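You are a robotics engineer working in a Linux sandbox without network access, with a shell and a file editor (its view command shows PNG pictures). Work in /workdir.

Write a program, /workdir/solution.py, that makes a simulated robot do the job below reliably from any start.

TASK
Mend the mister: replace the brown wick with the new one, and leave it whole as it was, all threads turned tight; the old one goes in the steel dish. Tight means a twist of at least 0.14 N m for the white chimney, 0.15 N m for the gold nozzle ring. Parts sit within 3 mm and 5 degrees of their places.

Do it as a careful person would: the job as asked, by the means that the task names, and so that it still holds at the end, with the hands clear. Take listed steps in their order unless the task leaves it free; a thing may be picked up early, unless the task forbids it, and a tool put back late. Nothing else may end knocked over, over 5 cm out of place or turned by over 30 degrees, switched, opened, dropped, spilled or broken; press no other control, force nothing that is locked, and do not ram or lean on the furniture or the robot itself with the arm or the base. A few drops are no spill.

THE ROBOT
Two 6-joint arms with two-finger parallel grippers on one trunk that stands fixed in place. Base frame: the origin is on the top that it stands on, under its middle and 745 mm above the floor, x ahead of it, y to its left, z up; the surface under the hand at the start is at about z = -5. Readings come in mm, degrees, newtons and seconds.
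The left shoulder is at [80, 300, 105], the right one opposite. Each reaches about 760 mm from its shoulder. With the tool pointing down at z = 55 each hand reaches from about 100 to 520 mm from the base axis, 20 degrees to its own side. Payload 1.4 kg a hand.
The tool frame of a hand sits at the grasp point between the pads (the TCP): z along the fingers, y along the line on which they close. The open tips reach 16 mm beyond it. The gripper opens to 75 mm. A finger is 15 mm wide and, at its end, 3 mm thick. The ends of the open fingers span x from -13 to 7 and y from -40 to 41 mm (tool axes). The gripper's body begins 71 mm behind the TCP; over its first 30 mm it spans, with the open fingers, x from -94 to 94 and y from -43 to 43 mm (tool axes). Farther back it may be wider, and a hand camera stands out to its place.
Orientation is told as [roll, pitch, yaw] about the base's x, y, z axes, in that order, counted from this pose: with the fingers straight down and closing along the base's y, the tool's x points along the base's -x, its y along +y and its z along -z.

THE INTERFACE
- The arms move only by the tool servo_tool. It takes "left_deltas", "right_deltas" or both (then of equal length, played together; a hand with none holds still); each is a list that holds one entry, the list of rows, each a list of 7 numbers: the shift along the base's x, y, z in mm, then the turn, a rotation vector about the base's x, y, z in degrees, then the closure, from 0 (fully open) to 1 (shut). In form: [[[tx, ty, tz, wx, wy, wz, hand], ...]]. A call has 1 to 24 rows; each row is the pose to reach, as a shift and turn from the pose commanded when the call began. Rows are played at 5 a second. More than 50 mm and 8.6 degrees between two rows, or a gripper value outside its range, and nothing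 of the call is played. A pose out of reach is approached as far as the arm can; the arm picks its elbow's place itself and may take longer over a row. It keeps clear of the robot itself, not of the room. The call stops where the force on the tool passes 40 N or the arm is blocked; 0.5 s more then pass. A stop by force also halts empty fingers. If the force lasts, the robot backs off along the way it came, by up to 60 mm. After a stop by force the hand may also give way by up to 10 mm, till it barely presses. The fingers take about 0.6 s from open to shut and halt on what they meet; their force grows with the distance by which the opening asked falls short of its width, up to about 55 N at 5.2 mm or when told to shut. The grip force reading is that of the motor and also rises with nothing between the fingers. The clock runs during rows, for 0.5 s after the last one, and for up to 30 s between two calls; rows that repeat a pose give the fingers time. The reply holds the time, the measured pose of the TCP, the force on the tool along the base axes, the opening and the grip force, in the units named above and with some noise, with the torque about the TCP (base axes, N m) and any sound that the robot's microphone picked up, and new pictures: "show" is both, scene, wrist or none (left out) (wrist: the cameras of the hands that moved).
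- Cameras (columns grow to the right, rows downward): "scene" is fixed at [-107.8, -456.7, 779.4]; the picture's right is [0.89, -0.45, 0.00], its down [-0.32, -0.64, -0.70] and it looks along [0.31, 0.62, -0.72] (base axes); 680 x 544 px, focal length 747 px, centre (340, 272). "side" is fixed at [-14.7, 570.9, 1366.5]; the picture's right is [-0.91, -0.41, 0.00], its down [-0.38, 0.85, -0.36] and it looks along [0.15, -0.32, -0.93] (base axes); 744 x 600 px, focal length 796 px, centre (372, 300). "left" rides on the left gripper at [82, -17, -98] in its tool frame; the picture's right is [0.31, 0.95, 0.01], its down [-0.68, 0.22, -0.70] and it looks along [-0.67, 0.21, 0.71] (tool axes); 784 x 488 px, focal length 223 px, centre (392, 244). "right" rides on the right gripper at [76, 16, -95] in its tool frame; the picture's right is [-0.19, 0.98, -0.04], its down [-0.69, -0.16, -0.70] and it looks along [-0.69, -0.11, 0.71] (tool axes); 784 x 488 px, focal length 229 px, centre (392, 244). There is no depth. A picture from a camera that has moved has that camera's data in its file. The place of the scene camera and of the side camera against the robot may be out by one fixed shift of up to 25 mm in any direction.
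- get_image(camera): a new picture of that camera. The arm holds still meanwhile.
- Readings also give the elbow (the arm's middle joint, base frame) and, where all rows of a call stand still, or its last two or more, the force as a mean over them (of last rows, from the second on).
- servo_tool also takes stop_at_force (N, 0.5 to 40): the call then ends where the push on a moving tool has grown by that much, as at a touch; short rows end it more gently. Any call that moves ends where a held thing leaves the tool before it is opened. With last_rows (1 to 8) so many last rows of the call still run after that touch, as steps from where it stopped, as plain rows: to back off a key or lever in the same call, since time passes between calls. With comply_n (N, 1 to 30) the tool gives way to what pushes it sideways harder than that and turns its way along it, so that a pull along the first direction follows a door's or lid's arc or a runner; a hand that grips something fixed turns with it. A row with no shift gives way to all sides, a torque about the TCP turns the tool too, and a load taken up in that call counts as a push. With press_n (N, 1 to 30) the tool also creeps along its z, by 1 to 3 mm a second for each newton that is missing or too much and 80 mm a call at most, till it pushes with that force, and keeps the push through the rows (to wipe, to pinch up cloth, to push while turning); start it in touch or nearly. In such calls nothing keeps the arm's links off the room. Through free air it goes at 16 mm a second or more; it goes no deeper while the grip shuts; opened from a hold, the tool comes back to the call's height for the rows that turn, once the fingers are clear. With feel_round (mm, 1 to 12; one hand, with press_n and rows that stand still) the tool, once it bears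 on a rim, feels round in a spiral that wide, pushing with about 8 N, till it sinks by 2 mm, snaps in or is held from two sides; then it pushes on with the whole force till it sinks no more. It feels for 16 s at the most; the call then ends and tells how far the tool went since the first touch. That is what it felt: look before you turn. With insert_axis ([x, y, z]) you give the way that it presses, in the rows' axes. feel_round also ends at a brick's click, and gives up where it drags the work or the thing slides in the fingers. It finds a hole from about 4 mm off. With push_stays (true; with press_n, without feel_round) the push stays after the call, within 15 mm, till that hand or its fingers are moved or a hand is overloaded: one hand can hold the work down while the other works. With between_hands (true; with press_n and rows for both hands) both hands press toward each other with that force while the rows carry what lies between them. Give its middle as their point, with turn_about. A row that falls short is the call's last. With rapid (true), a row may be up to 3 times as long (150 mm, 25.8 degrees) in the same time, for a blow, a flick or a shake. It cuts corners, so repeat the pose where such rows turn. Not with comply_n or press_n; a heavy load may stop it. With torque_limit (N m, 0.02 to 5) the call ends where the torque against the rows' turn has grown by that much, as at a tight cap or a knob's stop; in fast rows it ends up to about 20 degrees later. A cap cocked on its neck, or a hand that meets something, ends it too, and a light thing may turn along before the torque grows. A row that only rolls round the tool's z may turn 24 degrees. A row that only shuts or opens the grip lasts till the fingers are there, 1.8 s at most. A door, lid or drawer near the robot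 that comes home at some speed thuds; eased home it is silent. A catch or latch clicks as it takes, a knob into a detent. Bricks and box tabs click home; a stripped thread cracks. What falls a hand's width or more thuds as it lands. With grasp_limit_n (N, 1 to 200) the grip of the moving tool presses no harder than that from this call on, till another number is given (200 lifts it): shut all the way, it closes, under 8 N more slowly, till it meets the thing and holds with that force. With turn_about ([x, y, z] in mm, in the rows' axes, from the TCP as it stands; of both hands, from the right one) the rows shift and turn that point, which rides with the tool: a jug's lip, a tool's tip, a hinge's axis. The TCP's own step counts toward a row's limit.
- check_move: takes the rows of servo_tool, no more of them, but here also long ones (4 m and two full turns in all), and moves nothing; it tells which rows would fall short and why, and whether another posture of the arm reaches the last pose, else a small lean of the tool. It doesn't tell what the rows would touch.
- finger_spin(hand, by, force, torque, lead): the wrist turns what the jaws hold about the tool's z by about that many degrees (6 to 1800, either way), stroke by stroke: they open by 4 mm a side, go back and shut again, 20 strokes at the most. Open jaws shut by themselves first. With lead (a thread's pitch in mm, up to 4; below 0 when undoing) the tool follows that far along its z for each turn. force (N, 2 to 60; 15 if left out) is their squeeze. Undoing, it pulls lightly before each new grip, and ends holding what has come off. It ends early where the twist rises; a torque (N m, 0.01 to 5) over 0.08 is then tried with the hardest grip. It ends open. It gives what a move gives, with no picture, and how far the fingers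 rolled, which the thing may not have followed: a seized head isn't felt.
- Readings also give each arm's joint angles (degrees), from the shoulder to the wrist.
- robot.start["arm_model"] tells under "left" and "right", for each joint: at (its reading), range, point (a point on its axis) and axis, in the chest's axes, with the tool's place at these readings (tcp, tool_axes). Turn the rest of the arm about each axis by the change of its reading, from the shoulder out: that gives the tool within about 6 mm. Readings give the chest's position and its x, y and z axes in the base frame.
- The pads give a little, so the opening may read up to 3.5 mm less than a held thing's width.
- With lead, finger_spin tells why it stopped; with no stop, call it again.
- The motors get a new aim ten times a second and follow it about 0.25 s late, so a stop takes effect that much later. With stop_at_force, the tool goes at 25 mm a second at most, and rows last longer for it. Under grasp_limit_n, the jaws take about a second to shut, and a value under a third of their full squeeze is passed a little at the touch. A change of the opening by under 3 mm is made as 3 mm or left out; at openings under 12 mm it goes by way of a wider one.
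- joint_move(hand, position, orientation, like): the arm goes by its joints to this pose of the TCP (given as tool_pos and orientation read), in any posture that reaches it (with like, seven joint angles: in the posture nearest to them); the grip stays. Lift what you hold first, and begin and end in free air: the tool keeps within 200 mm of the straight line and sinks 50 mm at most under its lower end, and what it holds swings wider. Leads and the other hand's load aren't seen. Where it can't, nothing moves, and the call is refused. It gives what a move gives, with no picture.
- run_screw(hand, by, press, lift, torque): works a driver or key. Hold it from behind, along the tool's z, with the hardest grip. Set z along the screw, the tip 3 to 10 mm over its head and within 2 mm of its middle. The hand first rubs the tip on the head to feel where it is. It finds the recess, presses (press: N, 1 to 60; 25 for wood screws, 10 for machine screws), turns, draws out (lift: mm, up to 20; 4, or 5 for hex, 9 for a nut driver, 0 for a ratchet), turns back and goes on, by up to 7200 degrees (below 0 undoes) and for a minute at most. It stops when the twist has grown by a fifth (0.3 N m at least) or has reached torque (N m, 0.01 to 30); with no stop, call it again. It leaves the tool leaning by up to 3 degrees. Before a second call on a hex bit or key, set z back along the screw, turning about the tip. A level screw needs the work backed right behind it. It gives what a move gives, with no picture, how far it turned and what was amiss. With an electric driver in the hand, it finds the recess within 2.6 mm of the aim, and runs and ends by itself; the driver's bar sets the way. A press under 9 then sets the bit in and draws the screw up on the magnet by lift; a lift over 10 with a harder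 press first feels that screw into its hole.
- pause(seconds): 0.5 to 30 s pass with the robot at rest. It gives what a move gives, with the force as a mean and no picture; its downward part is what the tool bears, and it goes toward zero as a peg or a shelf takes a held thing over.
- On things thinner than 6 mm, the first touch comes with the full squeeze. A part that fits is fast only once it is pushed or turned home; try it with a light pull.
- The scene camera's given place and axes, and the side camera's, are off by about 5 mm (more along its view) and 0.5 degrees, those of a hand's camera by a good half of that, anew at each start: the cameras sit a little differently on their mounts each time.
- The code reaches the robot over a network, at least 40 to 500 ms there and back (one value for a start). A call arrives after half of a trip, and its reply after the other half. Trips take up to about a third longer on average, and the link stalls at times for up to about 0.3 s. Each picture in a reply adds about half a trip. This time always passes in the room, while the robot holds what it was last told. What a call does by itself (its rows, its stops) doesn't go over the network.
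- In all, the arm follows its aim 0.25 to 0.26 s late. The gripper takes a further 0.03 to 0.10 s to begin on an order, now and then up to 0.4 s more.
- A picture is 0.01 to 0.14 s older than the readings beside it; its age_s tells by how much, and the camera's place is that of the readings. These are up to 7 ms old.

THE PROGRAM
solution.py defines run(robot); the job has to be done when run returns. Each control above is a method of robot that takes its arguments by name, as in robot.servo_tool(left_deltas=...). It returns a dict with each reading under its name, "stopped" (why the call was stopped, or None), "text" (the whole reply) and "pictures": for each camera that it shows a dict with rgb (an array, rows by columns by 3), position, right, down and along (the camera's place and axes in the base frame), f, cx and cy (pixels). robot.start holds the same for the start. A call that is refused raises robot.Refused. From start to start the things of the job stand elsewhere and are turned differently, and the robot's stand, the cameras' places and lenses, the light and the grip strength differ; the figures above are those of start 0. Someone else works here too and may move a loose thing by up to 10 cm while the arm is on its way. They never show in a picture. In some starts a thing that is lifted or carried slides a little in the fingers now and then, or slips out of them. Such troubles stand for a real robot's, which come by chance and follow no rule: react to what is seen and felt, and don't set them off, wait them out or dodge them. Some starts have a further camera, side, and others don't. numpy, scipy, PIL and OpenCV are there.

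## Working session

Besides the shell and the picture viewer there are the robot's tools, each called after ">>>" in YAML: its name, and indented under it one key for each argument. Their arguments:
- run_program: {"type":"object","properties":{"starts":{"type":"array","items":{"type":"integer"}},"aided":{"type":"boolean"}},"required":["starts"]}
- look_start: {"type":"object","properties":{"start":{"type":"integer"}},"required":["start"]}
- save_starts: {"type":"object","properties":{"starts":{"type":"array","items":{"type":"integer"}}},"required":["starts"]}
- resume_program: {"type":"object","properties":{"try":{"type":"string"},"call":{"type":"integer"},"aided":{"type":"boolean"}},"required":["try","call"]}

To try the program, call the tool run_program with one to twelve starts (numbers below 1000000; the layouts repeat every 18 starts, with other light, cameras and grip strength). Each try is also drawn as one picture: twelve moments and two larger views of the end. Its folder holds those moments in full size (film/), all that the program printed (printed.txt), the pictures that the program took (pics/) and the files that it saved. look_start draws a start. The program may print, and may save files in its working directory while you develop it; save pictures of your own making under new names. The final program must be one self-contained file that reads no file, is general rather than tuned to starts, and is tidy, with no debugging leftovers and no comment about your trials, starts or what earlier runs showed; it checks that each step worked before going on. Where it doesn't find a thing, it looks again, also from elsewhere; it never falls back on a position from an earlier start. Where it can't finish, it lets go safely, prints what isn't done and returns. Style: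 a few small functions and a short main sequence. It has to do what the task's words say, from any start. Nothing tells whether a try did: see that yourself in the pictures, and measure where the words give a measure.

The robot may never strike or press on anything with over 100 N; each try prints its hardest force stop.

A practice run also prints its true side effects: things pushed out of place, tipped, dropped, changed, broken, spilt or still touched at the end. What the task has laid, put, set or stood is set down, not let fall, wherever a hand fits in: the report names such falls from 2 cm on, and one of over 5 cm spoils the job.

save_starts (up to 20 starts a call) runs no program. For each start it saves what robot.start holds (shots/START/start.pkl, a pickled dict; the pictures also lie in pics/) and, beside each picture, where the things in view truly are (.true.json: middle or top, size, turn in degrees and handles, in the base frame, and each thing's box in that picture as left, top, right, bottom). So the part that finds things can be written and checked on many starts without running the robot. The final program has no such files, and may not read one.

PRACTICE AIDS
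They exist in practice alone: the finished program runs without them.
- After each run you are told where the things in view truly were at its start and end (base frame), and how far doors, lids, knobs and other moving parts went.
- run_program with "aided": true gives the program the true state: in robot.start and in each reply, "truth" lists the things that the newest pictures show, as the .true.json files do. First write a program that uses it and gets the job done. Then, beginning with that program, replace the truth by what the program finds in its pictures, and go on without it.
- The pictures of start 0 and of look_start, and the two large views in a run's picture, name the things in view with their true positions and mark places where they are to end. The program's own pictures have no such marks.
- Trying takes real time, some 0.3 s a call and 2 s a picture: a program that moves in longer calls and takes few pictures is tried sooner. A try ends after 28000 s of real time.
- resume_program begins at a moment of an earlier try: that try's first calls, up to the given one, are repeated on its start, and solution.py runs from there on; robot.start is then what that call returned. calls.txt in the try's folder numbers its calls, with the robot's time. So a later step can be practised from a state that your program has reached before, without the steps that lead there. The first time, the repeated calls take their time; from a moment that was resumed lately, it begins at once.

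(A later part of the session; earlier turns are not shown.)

```bash
cd /workdir && cat src/f_find.py
```

```text
# ---------------------------------------------------------------- finding things on the table

# The leaflet's larger drawings: place on its face (across, up), radius, darkness, warmth.
DRAWINGS = np.array([[-149, 195, 42, 1, -1], [-50, 175, 30, 0.35, -0.3], [51, 177, 30, 0.35, -0.3],
                     [152, 172, 26, 0.35, -0.3], [-157, 32, 24, 0.35, -0.3], [-154, 80, 26, 0.8, 1.5],
                     [-55, 52, 22, 0.3, 0.5], [47, 84, 38, 0.8, 1.5], [47, 32, 30, 1, -1], [149, 68, 45, 0.8, 1.5]])


def leaflet_scores(view, places, yaw):
    """How well the print shows in a picture with the leaflet at each place."""
    spots = grid(np.linspace(-190, 190, 13), np.linspace(18, 265, 9))
    ink = np.clip((DRAWINGS[:, 2] - cdist(spots, DRAWINGS[:, :2])) / 24 + 0.5, 0, 1) @ DRAWINGS[:, 3:]
    turn = rot(UP * yaw)
    face = np.c_[spots[:, 0], 0.45 * spots[:, 1] - 96, 0.89 * spots[:, 1]] @ turn.T
    facing = unit(view.eye - places - face.mean(0)) @ turn @ [0, -0.89, 0.45] > 0.15
    colour, seen = view.read(view.colours, view.project(places[facing, None] + face))
    weight = seen[..., None] / np.maximum(seen.sum(1), 1)[:, None, None]
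    a, b = (x - (x * weight).sum(1, keepdims=True) for x in (colour, ink))
    ab, aa, bb = ((x * y * weight).sum((1, 2)) for x, y in ((a, b), (a, a), (b, b)))
    scores = np.zeros(len(places))
    scores[facing] = ab / np.sqrt((aa + 0.02) * (bb + 0.05)) * np.sqrt(seen.mean(1))
    return scores


def find_leaflet(views, table, near=None):
    """The leaflet's foot centre and yaw, with a score from 0 up."""
    def best(places, yaws):
        places = np.c_[places, np.full(len(places), table)]
        scores = np.array([np.linalg.norm([np.maximum(leaflet_scores(v, places, yaw), 0) ** 1.5 for v in views], axis=0)
                           for yaw in yaws])
        i, j = np.unravel_index(scores.argmax(), scores.shape)
        return scores[i, j] ** (2 / 3), places[j], yaws[i]

    place, yaw = near or best(grid(np.arange(-500, 800, 24), np.arange(-700, 700, 24)), np.arange(0, 360, 10))[1:]
    return best(place[:2] + grid(*[np.arange(-48, 49, 6)] * 2), yaw + np.arange(-12, 13, 3))


def warm_spots(view, z, radius):
    """Places on level z that are warmer in colour than their surroundings, the clearest first."""
    top = view.overhead(z)
    warmth, seen = top.tone[..., 0] - top.tone[..., 2], np.float32(top.hidden == 0)
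    far = np.linalg.norm(grid(*[np.arange(-40, 41) * CELL] * 2), axis=1).reshape(81, 81) / radius
    means = []
    for zone in (far < 0.8, (far > 1.5) & (far < 2)):
        total, share = (cv2.filter2D(x, -1, np.float32(zone / zone.sum())) for x in (warmth * seen, seen))
        means.append((total / np.maximum(share, 0.01), share))
    score = (means[0][0] - means[1][0]) * np.minimum(1.5 * means[0][1], 1) * (means[1][1] > 0.2)
    v, u = np.nonzero((score == cv2.dilate(score, np.ones((25, 25)))) & (score > 0.12))
    return sorted(zip(score[v, u], top.ground(np.c_[u, v], z)), key=lambda spot: -spot[0])


def edgy_spots(view, z):
    """Places on level z where edges crowd, each with its score."""
    top = view.overhead(z)
    score = cv2.GaussianBlur(length(top.edge_map(0.8)) * (top.hidden == 0), (0, 0), 3.5)
    v, u = np.nonzero((score == cv2.dilate(score, np.ones((17, 17)))) & (score > 0.3))
    return list(zip(score[v, u], top.ground(np.c_[u, v], z)))


def find_dish(view, table):
    """The rounded rectangle that fits best on the level of the dish's rim: (score, dish)."""
    top = view.overhead(table + DISH_RIM - 2)
    field = np.float32(top.edge_map(1.2) * (top.hidden == 0)[..., None])
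    cells = grid(*[np.arange(-36, 37) * CELL] * 2, [0])[:, [1, 0, 2]] * [1, -1, 1]
    found = []
    for size, yaw in product(grid((138, 150, 162), (102, 117)), range(0, 180, 9)):
        gap = Dish(0 * UP, yaw, size).beyond(cells).reshape(73, 73) / CELL
        gy, gx = np.gradient(gap)
        rim = np.exp(-gap ** 2)
        kernel = np.dstack([gx * gx - gy * gy, 2 * gx * gy]) * rim[..., None]
        score = sum(cv2.filter2D(field[..., i], -1, np.float32(kernel[..., i] / rim.sum())) for i in (0, 1))
        _, peak, _, where = cv2.minMaxLoc(score)
        agree = (cv2.getRectSubPix(field[..., 0], (73, 73), where) * kernel[..., 0]
                 + cv2.getRectSubPix(field[..., 1], (73, 73), where) * kernel[..., 1])
        side = ((bearing(cells @ rot(UP * yaw) / [*size, 1]) + 405) // 90 % 4).astype(int)
        weakest = (np.bincount(side, agree.ravel()) / np.bincount(side, rim.ravel())).min()
        found.append((0.6 * peak + 0.4 * weakest, Dish(top.ground(where, table + DISH_RIM - 2), yaw, size)))
    return max(found, key=lambda f: f[0])


def in_front(view, hand, name):
    """The bodies that may hide a thing."""
    things = hand.room.things
    return [body for key, body in things.items() if key != name and STAND not in body.shapes
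            and rod_distance(body.middle, view.eye, things[name].middle) < 130] + ([hand.load] if hand.held else [])


def fit_thing(view, hand, name, radius=0, unsure_top=False):
    """Update the place of a thing from a picture, if it shows there; returns how far it moved."""
    thing = hand.room.things[name]
    guess, others = thing, in_front(view, hand, name)
    if unsure_top:
        guess, others = thing.rest, others + [thing.part.shifted(2 * UP)]
    upright = abs(thing.axis[2]) > 0.999
    slack = (5, 5, 2 if upright and name != "stand" else 5)
    share, body = locate(view, guess, slack, 1.0 if upright else 4.0, others, radius=radius)
    if share > FOUND:
        height = thing.shapes[-1].foot if upright else thing.shapes[-1].top
        hand.room.things[name] = settled(thing.placed(height, body.at(height), thing.axis if upright else body.axis))
        return length(body.at(height) - thing.at(height))


# ---------------------------------------------------------------- exploring the table

def hide_robot(view, hand, own=True):
    """Mark the robot as hidden in a picture, which is that hand's own or a fixed camera's."""
    for each in (hand, hand.other):
        view.hide_balls(each.balls(each.q[None])[0, :8 if own and each is hand else None])
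        view.hide(each.arm.base + grid([-45, 45], [-108, 108], [0, 15]))
        view.hide_balls([[*(each.arm.base + 55 * UP), 50]])
    view.hide_balls([[0, 0, 15, 62], *np.c_[np.linspace(*FIXTURES[1][:2], 20), np.full(20, 29)]])
    return view


def without_known(view, room, skip=()):
    """A copy of a picture in which the things found so far are hidden."""
    view = copy(view)
    view.hidden = view.hidden.copy()
    if room.leaflet:
        view.hide(room.leaflet[0] + LEAFLET @ room.leaflet[1].T, 8)
    for name, body in room.things.items():
        if name not in skip:
            view.hide(np.vstack([body.at(z) + (r + 4) * body.scale * heading(np.arange(0, 360, 30)) @ swing(UP, body.axis).T
                                 for shape in body.shapes for r, z in shape.drums.T]))
    return view


def look_round(hand, views, targets=None, distance=360):
    """Yields the pictures at hand, then, one by one, new ones of the targets or of the table all round."""
    yield list(views)
    used, ways = [], np.sign(-hand.arm.base[1]) * np.array([0, 70, -70, 140, -140, 35, -35, 180, 105, -105])
    for target in hand.arm.base / 2 + [120, 0, 0] + 330 * heading(ways) if targets is None else targets:
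        views.append(hide_robot(hand.look_at(target, 120, distance, used), hand))
        yield views[-1:]


def search(name, batches, propose, confirm):
    """Try the places that the pictures suggest for a thing, taking more pictures till one is confirmed."""
    spots, tried = [], []
    for batch in batches:
        spots += sum(map(propose, batch), [])
        for _ in range(2):
            spots = [spot for spot in spots if all(length(spot[1] - place) > 50 for place in tried[-4:])]
            if spots:
                scores, places = (np.array(x) for x in zip(*spots))
                tried.append(places[((cdist(places, places) < 60) @ scores ** 3 + scores ** 3).argmax()])
                if confirm(tried[-1]):
                    return
    raise Failed(f"the {name} was not found")


def mister_spots(view):
    fits = [locate(view, Body(STACK, spot * [1, 1, 0] - 5 * UP, UP, scale), (10, 10, 8), 0.7, radius=20)
            for _, spot in warm_spots(view, 75, 52)[:3] for scale in (1.03, 1.11)]
    return [(share, body.origin) for share, body in fits if share > 0.5]


def fit_offsets(hand, looks, known, doubt):
    """Joint offsets, and the mister's place and scale, that agree best with looks at it from several postures."""
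    motors = np.array([motor for motor, _ in looks])
    rays = np.array([(body.middle - hand.camera) / body.scale for _, body in looks])
    axes = np.array([body.axis for _, body in looks])

    def misfit(x):
        p, turn = hand.arm.chain(motors + x[:6])[:2]
        middles = p + np.einsum("nij,nj->ni", turn, hand.camera + x[9] * rays)
        leans = np.degrees(np.einsum("nij,nj->ni", turn, axes)[:, :2])
        middle = replace(known, origin=x[6:9], scale=x[9]).middle
        return np.r_[(middles - middle).ravel(), 1.3 * leans.ravel(), x[:6] / 2.5,
                     (x[6:] - [*known.origin, known.scale]) / doubt]

    x = least_squares(misfit, np.r_[hand.offset, known.origin, known.scale], loss="soft_l1", f_scale=2).x
    return x[:6], replace(known, origin=x[6:9], scale=x[9]), np.abs(misfit(x)[:3 * len(looks)]).max()


def calibrate(hand, doubt):
    """Learn a hand's joint offsets from looks at the mister. Returns the pictures, or None if it is not there."""
    things, looks, views, used = hand.room.things, [], [], []
    known = things["mister"]
    for attempt in range(12):
        view = hand.look_at(things["mister"].middle, 70, 180 if looks else 280, used, ["mister"])
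        slack = 12 if len(looks) < 2 else 5
        for radius in (20, 130):
            share, body = locate(view, things["mister"], (slack,) * 3, slack / 3, radius=radius)
            if share > FOUND:
                break
        else:
            if attempt > 1 and not looks:
                return None
            continue
        views.append(hide_robot(view, hand))
        looks.append((hand.motors, hand.in_tool(body)))
        offset, mister, misfit = fit_offsets(hand, looks, known, doubt)
        if misfit > 8 or length(mister.origin - known.origin) > 70:
            looks, known = looks[-1:], replace(known, origin=np.r_[body.origin[:2], known.origin[2]])
            offset, mister, misfit = fit_offsets(hand, looks, known, doubt)
        hand.correct(offset)
        things["mister"], hand.room.floor = mister, min(hand.room.floor, 100)
        if len(looks) == 6:
            return views


def place_leaflet(room, views, near=None):
    score, foot, yaw = find_leaflet(views, room.table, near)
    if score > 0.52:
        room.leaflet = foot, rot(UP * yaw)
    return score > 0.52


def meet_mister(hand, views, place):
    room = hand.room
    room.things["mister"] = Body(STACK, np.r_[place[:2], room.table], UP, 1.07)
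    room.air.add(place, 170)
    looks = calibrate(hand, (25, 25, 4, 0.06))
    if not looks:
        del room.things["mister"]
        return False
    room.table = room.things["mister"].origin[2]
    room.cover(room.things["mister"].origin, 100, 170)
    foot, axes = room.leaflet
    looks.append(hide_robot(hand.look_at(foot + axes @ [0, -30, 130], 170, 380, []), hand))
    for view in looks:
        hand.place_camera(view)
    place_leaflet(room, looks, (foot, bearing(axes[:, 0])))
    room.cover(room.leaflet[0] + LEAFLET @ room.leaflet[1].T, -10, 0)
    views += looks
    return True


def plate_spots(view, room):
    return [spot for spot in warm_spots(without_known(view, room, ["stand"]), room.table + 10, 42) if spot[0] > 0.17]


def meet_stand(hand, place):
    """The stand is confirmed by its wooden plate and by the wick on it, seen in one place from two sides."""
    room, things, used, seen = hand.room, hand.room.things, [], []
    stand = Body((STAND, WICK), place, UP, things["mister"].scale)
    things["stand"] = stand.placed(STAND.foot, np.r_[place[:2], room.table])
    for attempt in range(6):
        view = hide_robot(hand.look_at(things["stand"].at(45), 50, 190, used, ["stand"]), hand)
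        plates = [spot for _, spot in plate_spots(view, room) if length(spot - place) < 150]
        if attempt and not plates and not seen:
            break
        for plate in plates[:1]:
            things["stand"] = stand.placed(STAND.foot, np.r_[plate[:2], room.table])
            if fit_thing(view, hand, "stand", 30) is not None:
                if any(length(things["stand"].origin - old) < 9 for old in seen):
                    room.cover(plate, 60, 110)
                    return True
                seen.append(things["stand"].origin)
    del things["stand"]
    return False


def dish_spots(view, room):
    score, dish = find_dish(without_known(view, room), room.table)
    return [(score, dish.centre)] if score > 0.25 else []


def fit_dish(view, hand, place):
    """Update the dish from a picture that shows its whole rim near a place, or most of it just there."""
    room = hand.room
    view = without_known(hide_robot(view, hand), room)
    if hand.held:
        view.hide_balls(hand.load.balls())
    score, dish = find_dish(view, room.table)
    if score < 0.28 or length(dish.centre - place) > (160 if score > 0.48 else 30):
        return False
    room.dish = dish
    room.cover(dish.centre, 90, 120)
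    return True


def meet_dish(hand, place, looks=2):
    used = []
    return any(fit_dish(hand.look_at(place, 80 + 20 * i, 260 + 30 * i, used), hand, place) for i in range(looks))


def explore(robot, hands):
    """Find the leaflet, the mister, the stand and the dish; returns the hand nearest to the mister."""
    room, pictures = hands[0].room, robot.start["pictures"]
    views = [hide_robot(View(picture), hands[0], False) for name, picture in pictures.items() if name not in ("left", "right")]
    place = max(sum(map(mister_spots, views), [(0, hands[0].p)]), key=lambda spot: spot[0])[1]
    views += [hide_robot(hand.view(pictures[hand.side]), hand) for hand in hands]
    hand = min(hands, key=lambda hand: length(hand.arm.base - place))
    hand.rise()
    if not any(place_leaflet(room, views) for _ in look_round(hand, views)):
        raise Failed("the leaflet, which the arms have to keep clear of, was not found")
    room.floor = 165
    search("mister", look_round(hand, views), lambda view: mister_spots(without_known(view, room)),
           lambda place: meet_mister(hand, views, place))
    search("stand", look_round(hand, views), lambda view: plate_spots(view, room), lambda place: meet_stand(hand, place))
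    search("dish", look_round(hand, views), lambda view: dish_spots(view, room), lambda place: meet_dish(hand, place))
    room.floor = room.table
    return hand


# ---------------------------------------------------------------- finding things again

def resting_poses(room, shape, place):
    """The ways in which a loose part may rest at a place: flat or askew, on the table or on the mister."""
    mister = room.things["mister"]
    near = length((place - mister.origin)[:2]) < 80 + shape.radius
    for lean in shape.rests + (24, 47, 70):
        for way in range(0, 360, 360 if lean in (0, 180) else 30 if lean < (30 if shape.radius < 5 else 90) else 15):
            part = Body((shape,), place, UP, mister.scale).pointed(leaning(lean, way))
            for level in np.arange(room.table + 3, min(mister.top[2], 90) if near else room.table + 4, 24 * mister.scale):
                yield part.shifted((level - part.lowest) * UP)


def settled(part):
    """The part set to a lean at which it rests on the table, if it is near one."""
    lean = angle(UP, part.axis)
    rest = min(part.shapes[-1].rests, key=lambda rest: abs(rest - lean))
    return part.pointed(leaning(rest, bearing(part.axis))) if abs(rest - lean) < 7 else part


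def wrong_way_round(view, head):
    """Whether the light disc on the mist head's top is missing there, or shows at its foot."""
    facing = head.axis @ unit(view.eye - head.middle)
    disc = (head.top if facing > 0 else head.foot) + 5 * heading(np.arange(0, 360, 45)) @ swing(UP, head.axis).T
    tones = [view.read(view.tone, view.project(points))[0].mean(1) for points in (disc, head.balls()[0, :3] + 8 * unit(square(1)))]
    return abs(facing) > 0.25 and (np.median(tones[0]) - np.percentile(tones[1], 25) > 0.25) != (facing > 0)


def fit_loose(view, room, guess):
    """Fit a loose part near a guess: (score, part), the score 0 if it cannot be the part."""
    others = [body for body in room.things.values() if STAND not in body.shapes and length(body.middle - guess.middle) < 200]
    share, part = locate(view, guess, [4 + guess.shapes[0].radius / 10] * 3, 5, others)
    in_sight = view.read(view.hidden, view.project(view.outline(part, others)[0]))[1].sum()
    likely = (share > 0.62 and in_sight > 0.6 * len(view.outline(part)[0]) and view.off_colour(part) < 1
              and room.distance(part.middle, room.things) > -8 and not (HEAD in part.shapes and wrong_way_round(view, part)))
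    return likely * (share - 0.08 * (settled(part) is part)), part


def loose_fits(view, room, shape, place, n):
    """Up to n fits of a loose part within some centimetres of a place."""
    shifts = 2.5 * square(16)
    shifts = shifts[room.distance(np.r_[place[:2], room.table + 10] + shifts, ["mister", "stand"]) > shape.radius / 4 - 8]
    poses = resting_poses(room, shape, place) if len(shifts) else []
    guesses = likeliest([slide(view, pose, shifts, [room.things["mister"]]) for pose in poses], n)
    return [fit for fit in (fit_loose(view, room, guess) for guess in guesses) if fit[0]]


def meet_part(hand, shape, place):
    """A loose part is confirmed by its outline, seen in one pose from two sides."""
    room, used, seen = hand.room, [], []
    for attempt in range(4):
        view = hide_robot(hand.look_at(place, 45, 130 + shape.radius, used), hand)
        again = [(score + before, part) for before, old in seen for score, part in [fit_loose(view, room, old)]
                 if score + before > 1.5 and length(part.middle - old.middle) < 11 and angle(part.axis, old.axis) < 12]
        if again:
            room.things[shape.name] = settled(likeliest(again, 1)[0])
            return True
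        seen += loose_fits(view, room, shape, place, 8)
        if seen:
            place = likeliest(seen, 1)[0].middle
        elif attempt:
            break
    return False


def find_loose(hand, shape, place):
    """Search for a part round a place: on the table, and on what stands there."""
    room, place = hand.room, np.r_[place[:2], hand.room.table]
    targets = place + np.vstack([0 * UP, 0 * UP, 170 * heading(np.arange(0, 720, 144)), 0 * UP])

    def propose(view):
        spots = edgy_spots(without_known(view, room, ["stand"]), room.table + 8)
        spots += [(0.6, room.things["mister"].origin + 55 * heading(way)) for way in (45, 135, 225, 315)]
        spots = [(score * np.exp(-length(spot - place) / 400), spot) for score, spot in spots if room.top.depth(spot) > -80]
        return [(score, part.middle) for spot in likeliest(spots, 9) for score, part in loose_fits(view, room, shape, spot, 3)]

    room.floor = room.table + shape.top - shape.foot + 10
    try:
        search(shape.name, look_round(hand, [], targets, 270), propose, lambda spot: meet_part(hand, shape, spot))
    finally:
        room.floor = room.table


def find_again(hand, name):
    """Find a thing that may have been moved, looking from several sides if need be."""
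    things, used = hand.room.things, []
    thing = things[name]
    if name == "stand":
        if meet_stand(hand, thing.origin):
            return
        things[name] = thing.rest
    else:
        for distance in (200, 260, 300, 260, 330)[:5 if name == "mister" else 2]:
            view = hand.look_at(thing.middle, 60, distance, used, [name])
            if any(fit_thing(view, hand, name, radius) is not None for radius in (20, 130)):
                return
        if name == "mister":
            raise Failed("the mister is not to be seen")
        del things[name]
    find_loose(hand, thing.shapes[-1], thing.middle)
```

```bash
cd /workdir && sed -n 1,330p src/g_job.py
```

```text
# ---------------------------------------------------------------- taking and setting down

TIP = np.array([0.0, 0.0, 15.0])  # between the fingertips, in the tool frame


@dataclass(frozen=True)
class Grip:
    """How a part is handled; lengths at scale 1."""
    tips: float  # the height on the standing part to which the fingertips reach down
    lying: float  # the height at which it is taken when it does not stand
    width: float
    squeeze: float
    tilts: tuple  # leans of the tool against the standing part, the best first
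    press: float = 0  # on a thread: the push that keeps the tank from turning along
    proud: float = 0  # on a thread: how far above its seat the part rests before it is turned


GRIPS = {WICK: Grip(64.5, 70, 9.2, 15, (30, 20, 10, 0, 40)),
         HEAD: Grip(65.5, 74, 24.8, 25, (0, 15, 30, 45)),
         CHIMNEY: Grip(70, 74, 37.8, 200, (0, 12, 24), 16, 5),
         COVER: Grip(105, 110, 32.6, 200, (25, 32, 18, 10)),
         RING: Grip(121.3, 124.5, 28.8, 200, (0, 15, 30), 12, 2.7)}
GRIPS[OLD_WICK] = GRIPS[WICK]


def in_fingers(thing, tilt):
    """The top part of a thing as it should lie in the tool frame."""
    shape, axis = thing.shapes[-1], rot([0, tilt, 0]) @ -UP
    if thing.axis[2] > 0.5:
        return thing.part.placed(GRIPS[shape].tips, TIP + [min(tilt / 6, 5), 0, 0], axis)
    return thing.part.placed(GRIPS[shape].lying, TIP - 0.27 * shape.radius * UP, axis)


def align(held, turn, goal):
    """The tool pose nearest to `turn` that brings a body in the tool frame to the pose of another."""
    turn = swing(turn @ held.axis, goal.axis) @ turn
    return goal.origin - turn @ held.origin, turn


def stances(hand, held, goal, rise, skip):
    """Ways to do so: (cost, tool axes, joint poses `rise` higher and there), the best first."""
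    way = bearing(goal.axis)
    turns = (rot(heading(way + 90) * angle(UP, goal.axis)) @ rot(UP * (way + np.arange(0, 360, 10))[:, None])
             @ swing(DOWN @ held.axis, UP) @ DOWN)
    (q, miss), (above, short) = (hand.arm.solve(goal.origin - turns @ held.origin + up * UP, turns, hand.limits) for up in (0, rise))
    gaps = np.minimum(hand.clearance(q, skip, low=True), hand.clearance(above, skip, low=True))
    cost = np.interp(gaps, (-5, 0, 20, 45), (80, 8.5, 2.5, 0)) + short / 3 + (q[:, 5] / 70) ** 2 + length(above - hand.q) / 200
    level = np.abs(turns[:, 2, 1]) < (0.45 if goal.axis[2] > 0.5 else 0.1)
    good = level & (miss < 0.5) & (short < (20 if COVER in held.shapes else 9)) & (gaps > -5)
    return [(cost[i], turns[i], (above[i], q[i])) for i in np.argsort(cost) if good[i]]


def depth_in(thing):
    """How far the top part of a thing has to rise to be clear of the rest."""
    *rest, shape = thing.shapes
    return thing.scale * (max([s.top for s in rest] + [shape.foot]) - shape.foot)


def headroom(thing):
    """How far it is lifted before it travels."""
    return depth_in(thing) + 14 + 0.3 * thing.shapes[-1].radius


def lift(things, name):
    """The same for a named thing, which may hang on the mister."""
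    thing, mister = things[name], things["mister"]
    hangs = thing is not mister and length((thing.middle - mister.origin)[:2]) < thing.shapes[-1].radius + 10
    return headroom(thing) + hangs * (mister.top[2] - thing.lowest)


def grasps(hand, name, for_mister):
    """Ways to take the top part of a thing: (cost, tool axes, joint poses, part in the tool frame, thing).

    A wick or ring that lies may be taken by either end, which then counts as its top.
    """
    things, ways = hand.room.things, []
    thing, mister, shape = things[name], things["mister"], things[name].shapes[-1]
    skip = [name] + ["stand"] * (name != "mister" and bool(length(thing.middle - things["stand"].foot) < 110))
    ends, rise = [thing], thing.scale * shape.radius + 25
    if thing.axis[2] > 0.5:
        rise = max(lift(things, name), thing.scale * (shape.top - GRIPS[shape].tips) + 14)
        tilts = (0,) if name == "mister" and GRIPS[shape].press else GRIPS[shape].tilts
    elif thing.axis[2] < -0.5:
        tilts = (145, -145, 155, -155)
    else:
        tilts = (55, -55, 62, -62, 68, -68, 80, -80, 100, -100)
        ends += [thing.pointed(-thing.axis)] * (shape in (WICK, OLD_WICK, RING))
    for (rank, tilt), end in product(enumerate(tilts), ends):
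        held = in_fingers(end, tilt)
        if for_mister:
            rank += (stances(hand, held, mister, headroom(mister.plus(shape)), ["mister"]) + [(40,)])[0][0]
        ways += [(cost + rank, turn, q, held, end) for cost, turn, q in stances(hand, held, end, rise, skip)]
    return sorted(ways, key=lambda way: way[0])


def open_for(hand, thing):
    hand.open(GRIPS[thing.shapes[-1]].width * thing.scale + 26)


def reach_for(hand, name, for_mister=False):
    """Bring the open fingers round the top part of a thing; returns the part as it should lie in them."""
    things = hand.room.things
    open_for(hand, things[name])
    for _ in range(4):
        ways = grasps(hand, name, for_mister)
        _, turn, _, held, things[name] = ways[hand.travel([way[2] for way in ways])]
        moved = fit_thing(hand.view(), hand, name)
        if moved is not None and moved < 15:
            p, turn = align(held, turn, things[name])
            hand.glide(np.r_[p[:2], hand.p[2]], turn, 2)
            hand.glide(p + (4 if things[name].axis[2] > 0.5 else 9) * UP, turn, 2)
            return held
        find_again(hand, name)
    raise Failed(f"the {name} could not be reached")


def clasp(hand, name, held):
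    """Centre the fingers on the top part of a thing and shut them; returns whether they hold it."""
    things, turn, grip = hand.room.things, hand.turn, GRIPS[held.shapes[0]]
    on_side = abs(things[name].axis[2]) < 0.5
    for _ in range(3):
        if fit_thing(hand.view(), hand, name, unsure_top=name == "mister" and grip.press) is None:
            return False
        p, turn = align(held, turn, things[name])
        miss = length((p - hand.p)[:2])
        hand.glide(p + 3 * on_side * UP, turn)
        if miss < 4:
            break
    if on_side:
        lower(hand, p, turn, 1)
    hand.shut(grip.squeeze)
    return -4 < hand.width - grip.width * held.scale < 2.5


def pull_off(hand, name):
    """Lift the clasped top part clear of the rest of a thing. Returns False if a thread still holds it."""
    hand.ease()
    things, p, turn = hand.room.things, hand.p, hand.turn
    rise, thing = lift(things, name) + 4, things.pop(name)
    part = hand.in_tool(thing.part)
    part = part.placed(GRIPS[part.shapes[0]].lying, part.at(GRIPS[part.shapes[0]].lying) * [1, 0, 1], unit(part.axis * [1, 0, 1]))
    hand.held, hand.held_width = part, hand.width
    if thing.rest.shapes:
        things[name] = thing.rest
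    if name == "mister" and GRIPS[part.shapes[0]].press:
        hand.glide(p + 10 * UP, turn, 2)
        rest = locate(hand.view(), thing.rest.shifted(4 * UP), (2, 2, 8), 1.5, [hand.load])[1]
        if rest.origin[2] - thing.origin[2] > 5:
            lower(hand, p, turn, 1)
            things[name] = thing
            return False
        hand.held = hand.held.shifted(GRIPS[part.shapes[0]].proud * part.scale * part.axis)
    hand.move(hand.line(p + rise * UP, turn, 5))
    return True


def take(hand, name, for_mister=False):
    for _ in range(3):
        if clasp(hand, name, reach_for(hand, name, for_mister)):
            return pull_off(hand, name)
        let_go(hand)
    raise Failed(f"the fingers did not get hold of the {name}")


def let_go(hand, over=None):
    """Open the fingers and lift them off a body."""
    hand.open(min(hand.width + 24, 75))
    hand.move(hand.line(hand.p + (max(over.top[2] - hand.p[2], 0) + 35 if over else 45) * UP, hand.turn, 10))


def fit_held(hand, view):
    """Update how the held part lies in the fingers."""
    firm, slid = (locate(view, hand.load, slack, lean, axes=hand.turn) for slack, lean in (((1.5, 0.7, 1.5), 1.5), ((6, 1, 6), 8)))
    share, body = slid if slid[0] > firm[0] + 0.08 else firm
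    if share > 0.4:
        hand.held = hand.in_tool(body)


def lower(hand, p, turn, beyond=8):
    """Go down to a pose and a little beyond, till the hand bears on something. Returns the way left to the pose."""
    start, free, lag = hand.p[2], hand.read("ft_force")[2], 0.0
    for _ in range(60):
        z = hand.p[2]
        step = np.clip(min(z - p[2] - 5, start - z - 8), 2, 10)
        hand.play(hand.line(np.r_[p[:2], z - step], turn, 2.6), stop_at_force=12)
        lag, left = max(0.8 * lag + min(step - z + hand.p[2], 2.5), 0), hand.p[2] - p[2]
        if hand.read("ft_force")[2] - free > (5.5 if left < 3 else 12) or lag > 5 or left < -beyond:
            break
    hand.ease(free)
    return left


def free_spots(hand, radius):
    """Places on the table with room for a part, the best first."""
    room = hand.room
    spots = hand.arm.base + grid(*[np.arange(-450, 451, 15)] * 2, [room.table])
    gaps = np.minimum(np.min([room.distance(spots + z * UP) for z in (10, 80)], 0), room.dish.beyond(spots)) - radius
    inside, reach = room.top.depth(spots), length(spots - hand.arm.base)
    cost = (np.maximum(75 - gaps, 0) + 0.12 * length(spots - room.things["mister"].origin) + 0.2 * np.abs(reach - 270)
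            + np.maximum(radius + 50 - inside, 0) + 0.4 * np.maximum(radius + 90 - room.dish.beyond(spots), 0))
    order = np.argsort(cost)
    return spots[order[((gaps > 12) & (inside > 20 + radius / 3) & (reach < 460))[order]]]


def ways_to_park(hand, held):
    """Ways to stand a part on the table: (cost, tool axes, joint poses, the part there), the best first."""
    shape = held.shapes[0]
    spots = free_spots(hand, shape.radius * held.scale)
    goals = [held.placed(shape.foot, spot, UP) for spot in spots[:200:1 + min(len(spots) // 40, 4)]]
    return sorted([(cost + 0.25 * rank, turn, q, goal) for rank, goal in enumerate(goals)
                   for cost, turn, q in stances(hand, held, goal, 30, [])[:2]], key=lambda way: way[0])


def park(hand):
    """Stand the held part on the table, leaving room for the cover."""
    things, shape = hand.room.things, hand.held.shapes[0]
    if COVER in things["mister"].shapes:
        things.update({"room": way[3] for way in ways_to_park(hand, in_fingers(things["mister"], 25))[:1]})
    ways = ways_to_park(hand, hand.held)
    things.pop("room", None)
    _, turn, _, goal = ways[hand.travel([way[2] for way in ways])]
    fit_held(hand, hand.view())
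    p, turn = align(hand.held, turn, goal)
    hand.glide(p + 8 * UP, turn, 3)
    lower(hand, p, turn, 14)
    things[shape.name] = part = hand.load.placed(shape.foot, hand.load.foot, UP)
    let_go(hand, part)


def aim(hand, deeper):
    """Hold the part just over its place on the mister. Returns the tool's pose there, or None if the mister is gone.

    `deeper` is how much lower the part is, along the camera's line of sight, than it looks.
    """
    things, shape = hand.room.things, hand.held.shapes[0]
    whole = things["mister"].plus(shape)
    ways = stances(hand, hand.held, whole, headroom(whole), ["mister"])
    turn = ways[hand.travel([way[2] for way in ways])][1]
    for gap in (10, 5):
        view = hand.view()
        fit_held(hand, view)
        if shape is not COVER and fit_thing(view, hand, "mister") is None:
            return None
        p, turn = align(hand.held, turn, things["mister"])
        ray = view.eye - things["mister"].top
        p += deeper * ray / ray[2]
        hand.glide(p + (depth_in(whole) + gap) * UP, turn, spot=hand.held.foot)
    return p, turn


def slide_home(hand, p, turn, depth):
    """Lower the held part into its place; returns whether it went in."""
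    shape = hand.held.shapes[0]
    if shape is not WICK:
        return lower(hand, p + GRIPS[shape].proud * hand.held.scale * UP, turn) < 3.5
    if lower(hand, p + (depth + 3) * UP, turn, 14) > -10:
        return False
    hand.shut(4)  # held lightly, the wick swivels to follow the bore
    lower(hand, p, turn, 0)
    return True


def put_on(hand):
    """Bring the held part to its place on the mister, without letting go."""
    things, shape = hand.room.things, hand.held.shapes[0]
    depth, deeper = depth_in(things["mister"].plus(shape)), 0.0
    if shape is COVER:
        find_again(hand, "mister")
    for attempt in range(7):
        pose = aim(hand, deeper)
        if pose:
            p, turn = pose
            if slide_home(hand, p, turn, depth):
                things["mister"], hand.held = things["mister"].plus(shape), None
                return
            early = hand.p[2] - p[2] - depth
            deeper += early * (abs(early) < 7)
            hand.move(hand.line(p + (depth + 20) * UP, turn, 5))
        if attempt % 2 or not pose:
            find_again(hand, "mister")
    raise Failed(f"the {shape.name} does not go on")


def ways_to_lay(hand, places, level, inside):
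    """Tool poses that hold the load about on its side, just above a level, the best first.

    `inside` tells for the load's two ends how well they lie within bounds.
    """
    held, n = hand.held, len(places)
    turns, spare = random_turns(n, 38) @ DOWN, np.maximum(RANDOM.normal(0, 12, n), 0)
    halves, steep = turns @ (held.top - held.middle), np.abs(turns @ held.axis)[:, 2]
    fall = np.abs(halves[:, 2]) + spare
    middles = np.c_[places[:, :2], level + held.shapes[0].radius * held.scale * np.sqrt(1 - steep ** 2) + fall]
    p, within = middles - turns @ held.middle, inside(middles + halves, middles - halves)
    p, turns, fall, steep, within = (x[(within > 14) & (fall < 40)] for x in (p, turns, fall, steep, within))
    (q, miss), (above, short) = (hand.arm.solve(p + up * UP, turns, hand.limits) for up in (0, 45))
    gaps = np.minimum(hand.clearance(q, low=True), hand.clearance(above))
    fingers = (hand.balls(q)[:, LINK_BALLS:LINK_BALLS + 8] @ [0, 0, 1, -1]).min(1) - level
    cost = (np.maximum(fall, 11) + 40 * np.maximum(steep - 0.35, 0) + 0.8 * np.maximum(18 - gaps, 0)
            + 0.3 * np.maximum(30 - within, 0) + short + np.maximum(6 - fingers, 0))
    good = (miss < 0.5) & (gaps > 3) & (fingers > 0)
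    return [(p[i], turns[i], (above[i], q[i])) for i in np.argsort(cost) if good[i]]


def lay(hand, p, turn):
    hand.glide(p + 10 * UP, turn, 3)
    lower(hand, p, turn, 4)
    hand.open(hand.width + 10)
    hand.move(hand.line(hand.p + 60 * UP, hand.turn, 8))


def lay_in_dish(hand):
    room = hand.room
    if not meet_dish(hand, room.dish.centre, 6):
        raise Failed("the dish is not to be seen")
    fit_held(hand, hand.view())
    for _ in range(3):
        dish = room.dish
        ways = ways_to_lay(hand, dish.centre + RANDOM.normal(0, 18, (6000, 3)), room.table + DISH_FLOOR,
                           lambda top, foot: -np.maximum(dish.beyond(top), dish.beyond(foot)))
        p, turn, _ = ways[hand.travel([way[2] for way in ways])]
        fit_dish(hand.view(), hand, dish.centre)
        if length(room.dish.centre - dish.centre) < 14:
            break
    lay(hand, p + room.dish.centre - dish.centre, turn)


def lay_handy(hand):
    """Lay the held part on its side, its top towards the arm, so that it can be stood up from there."""
    place = free_spots(hand, 50)[0]
```

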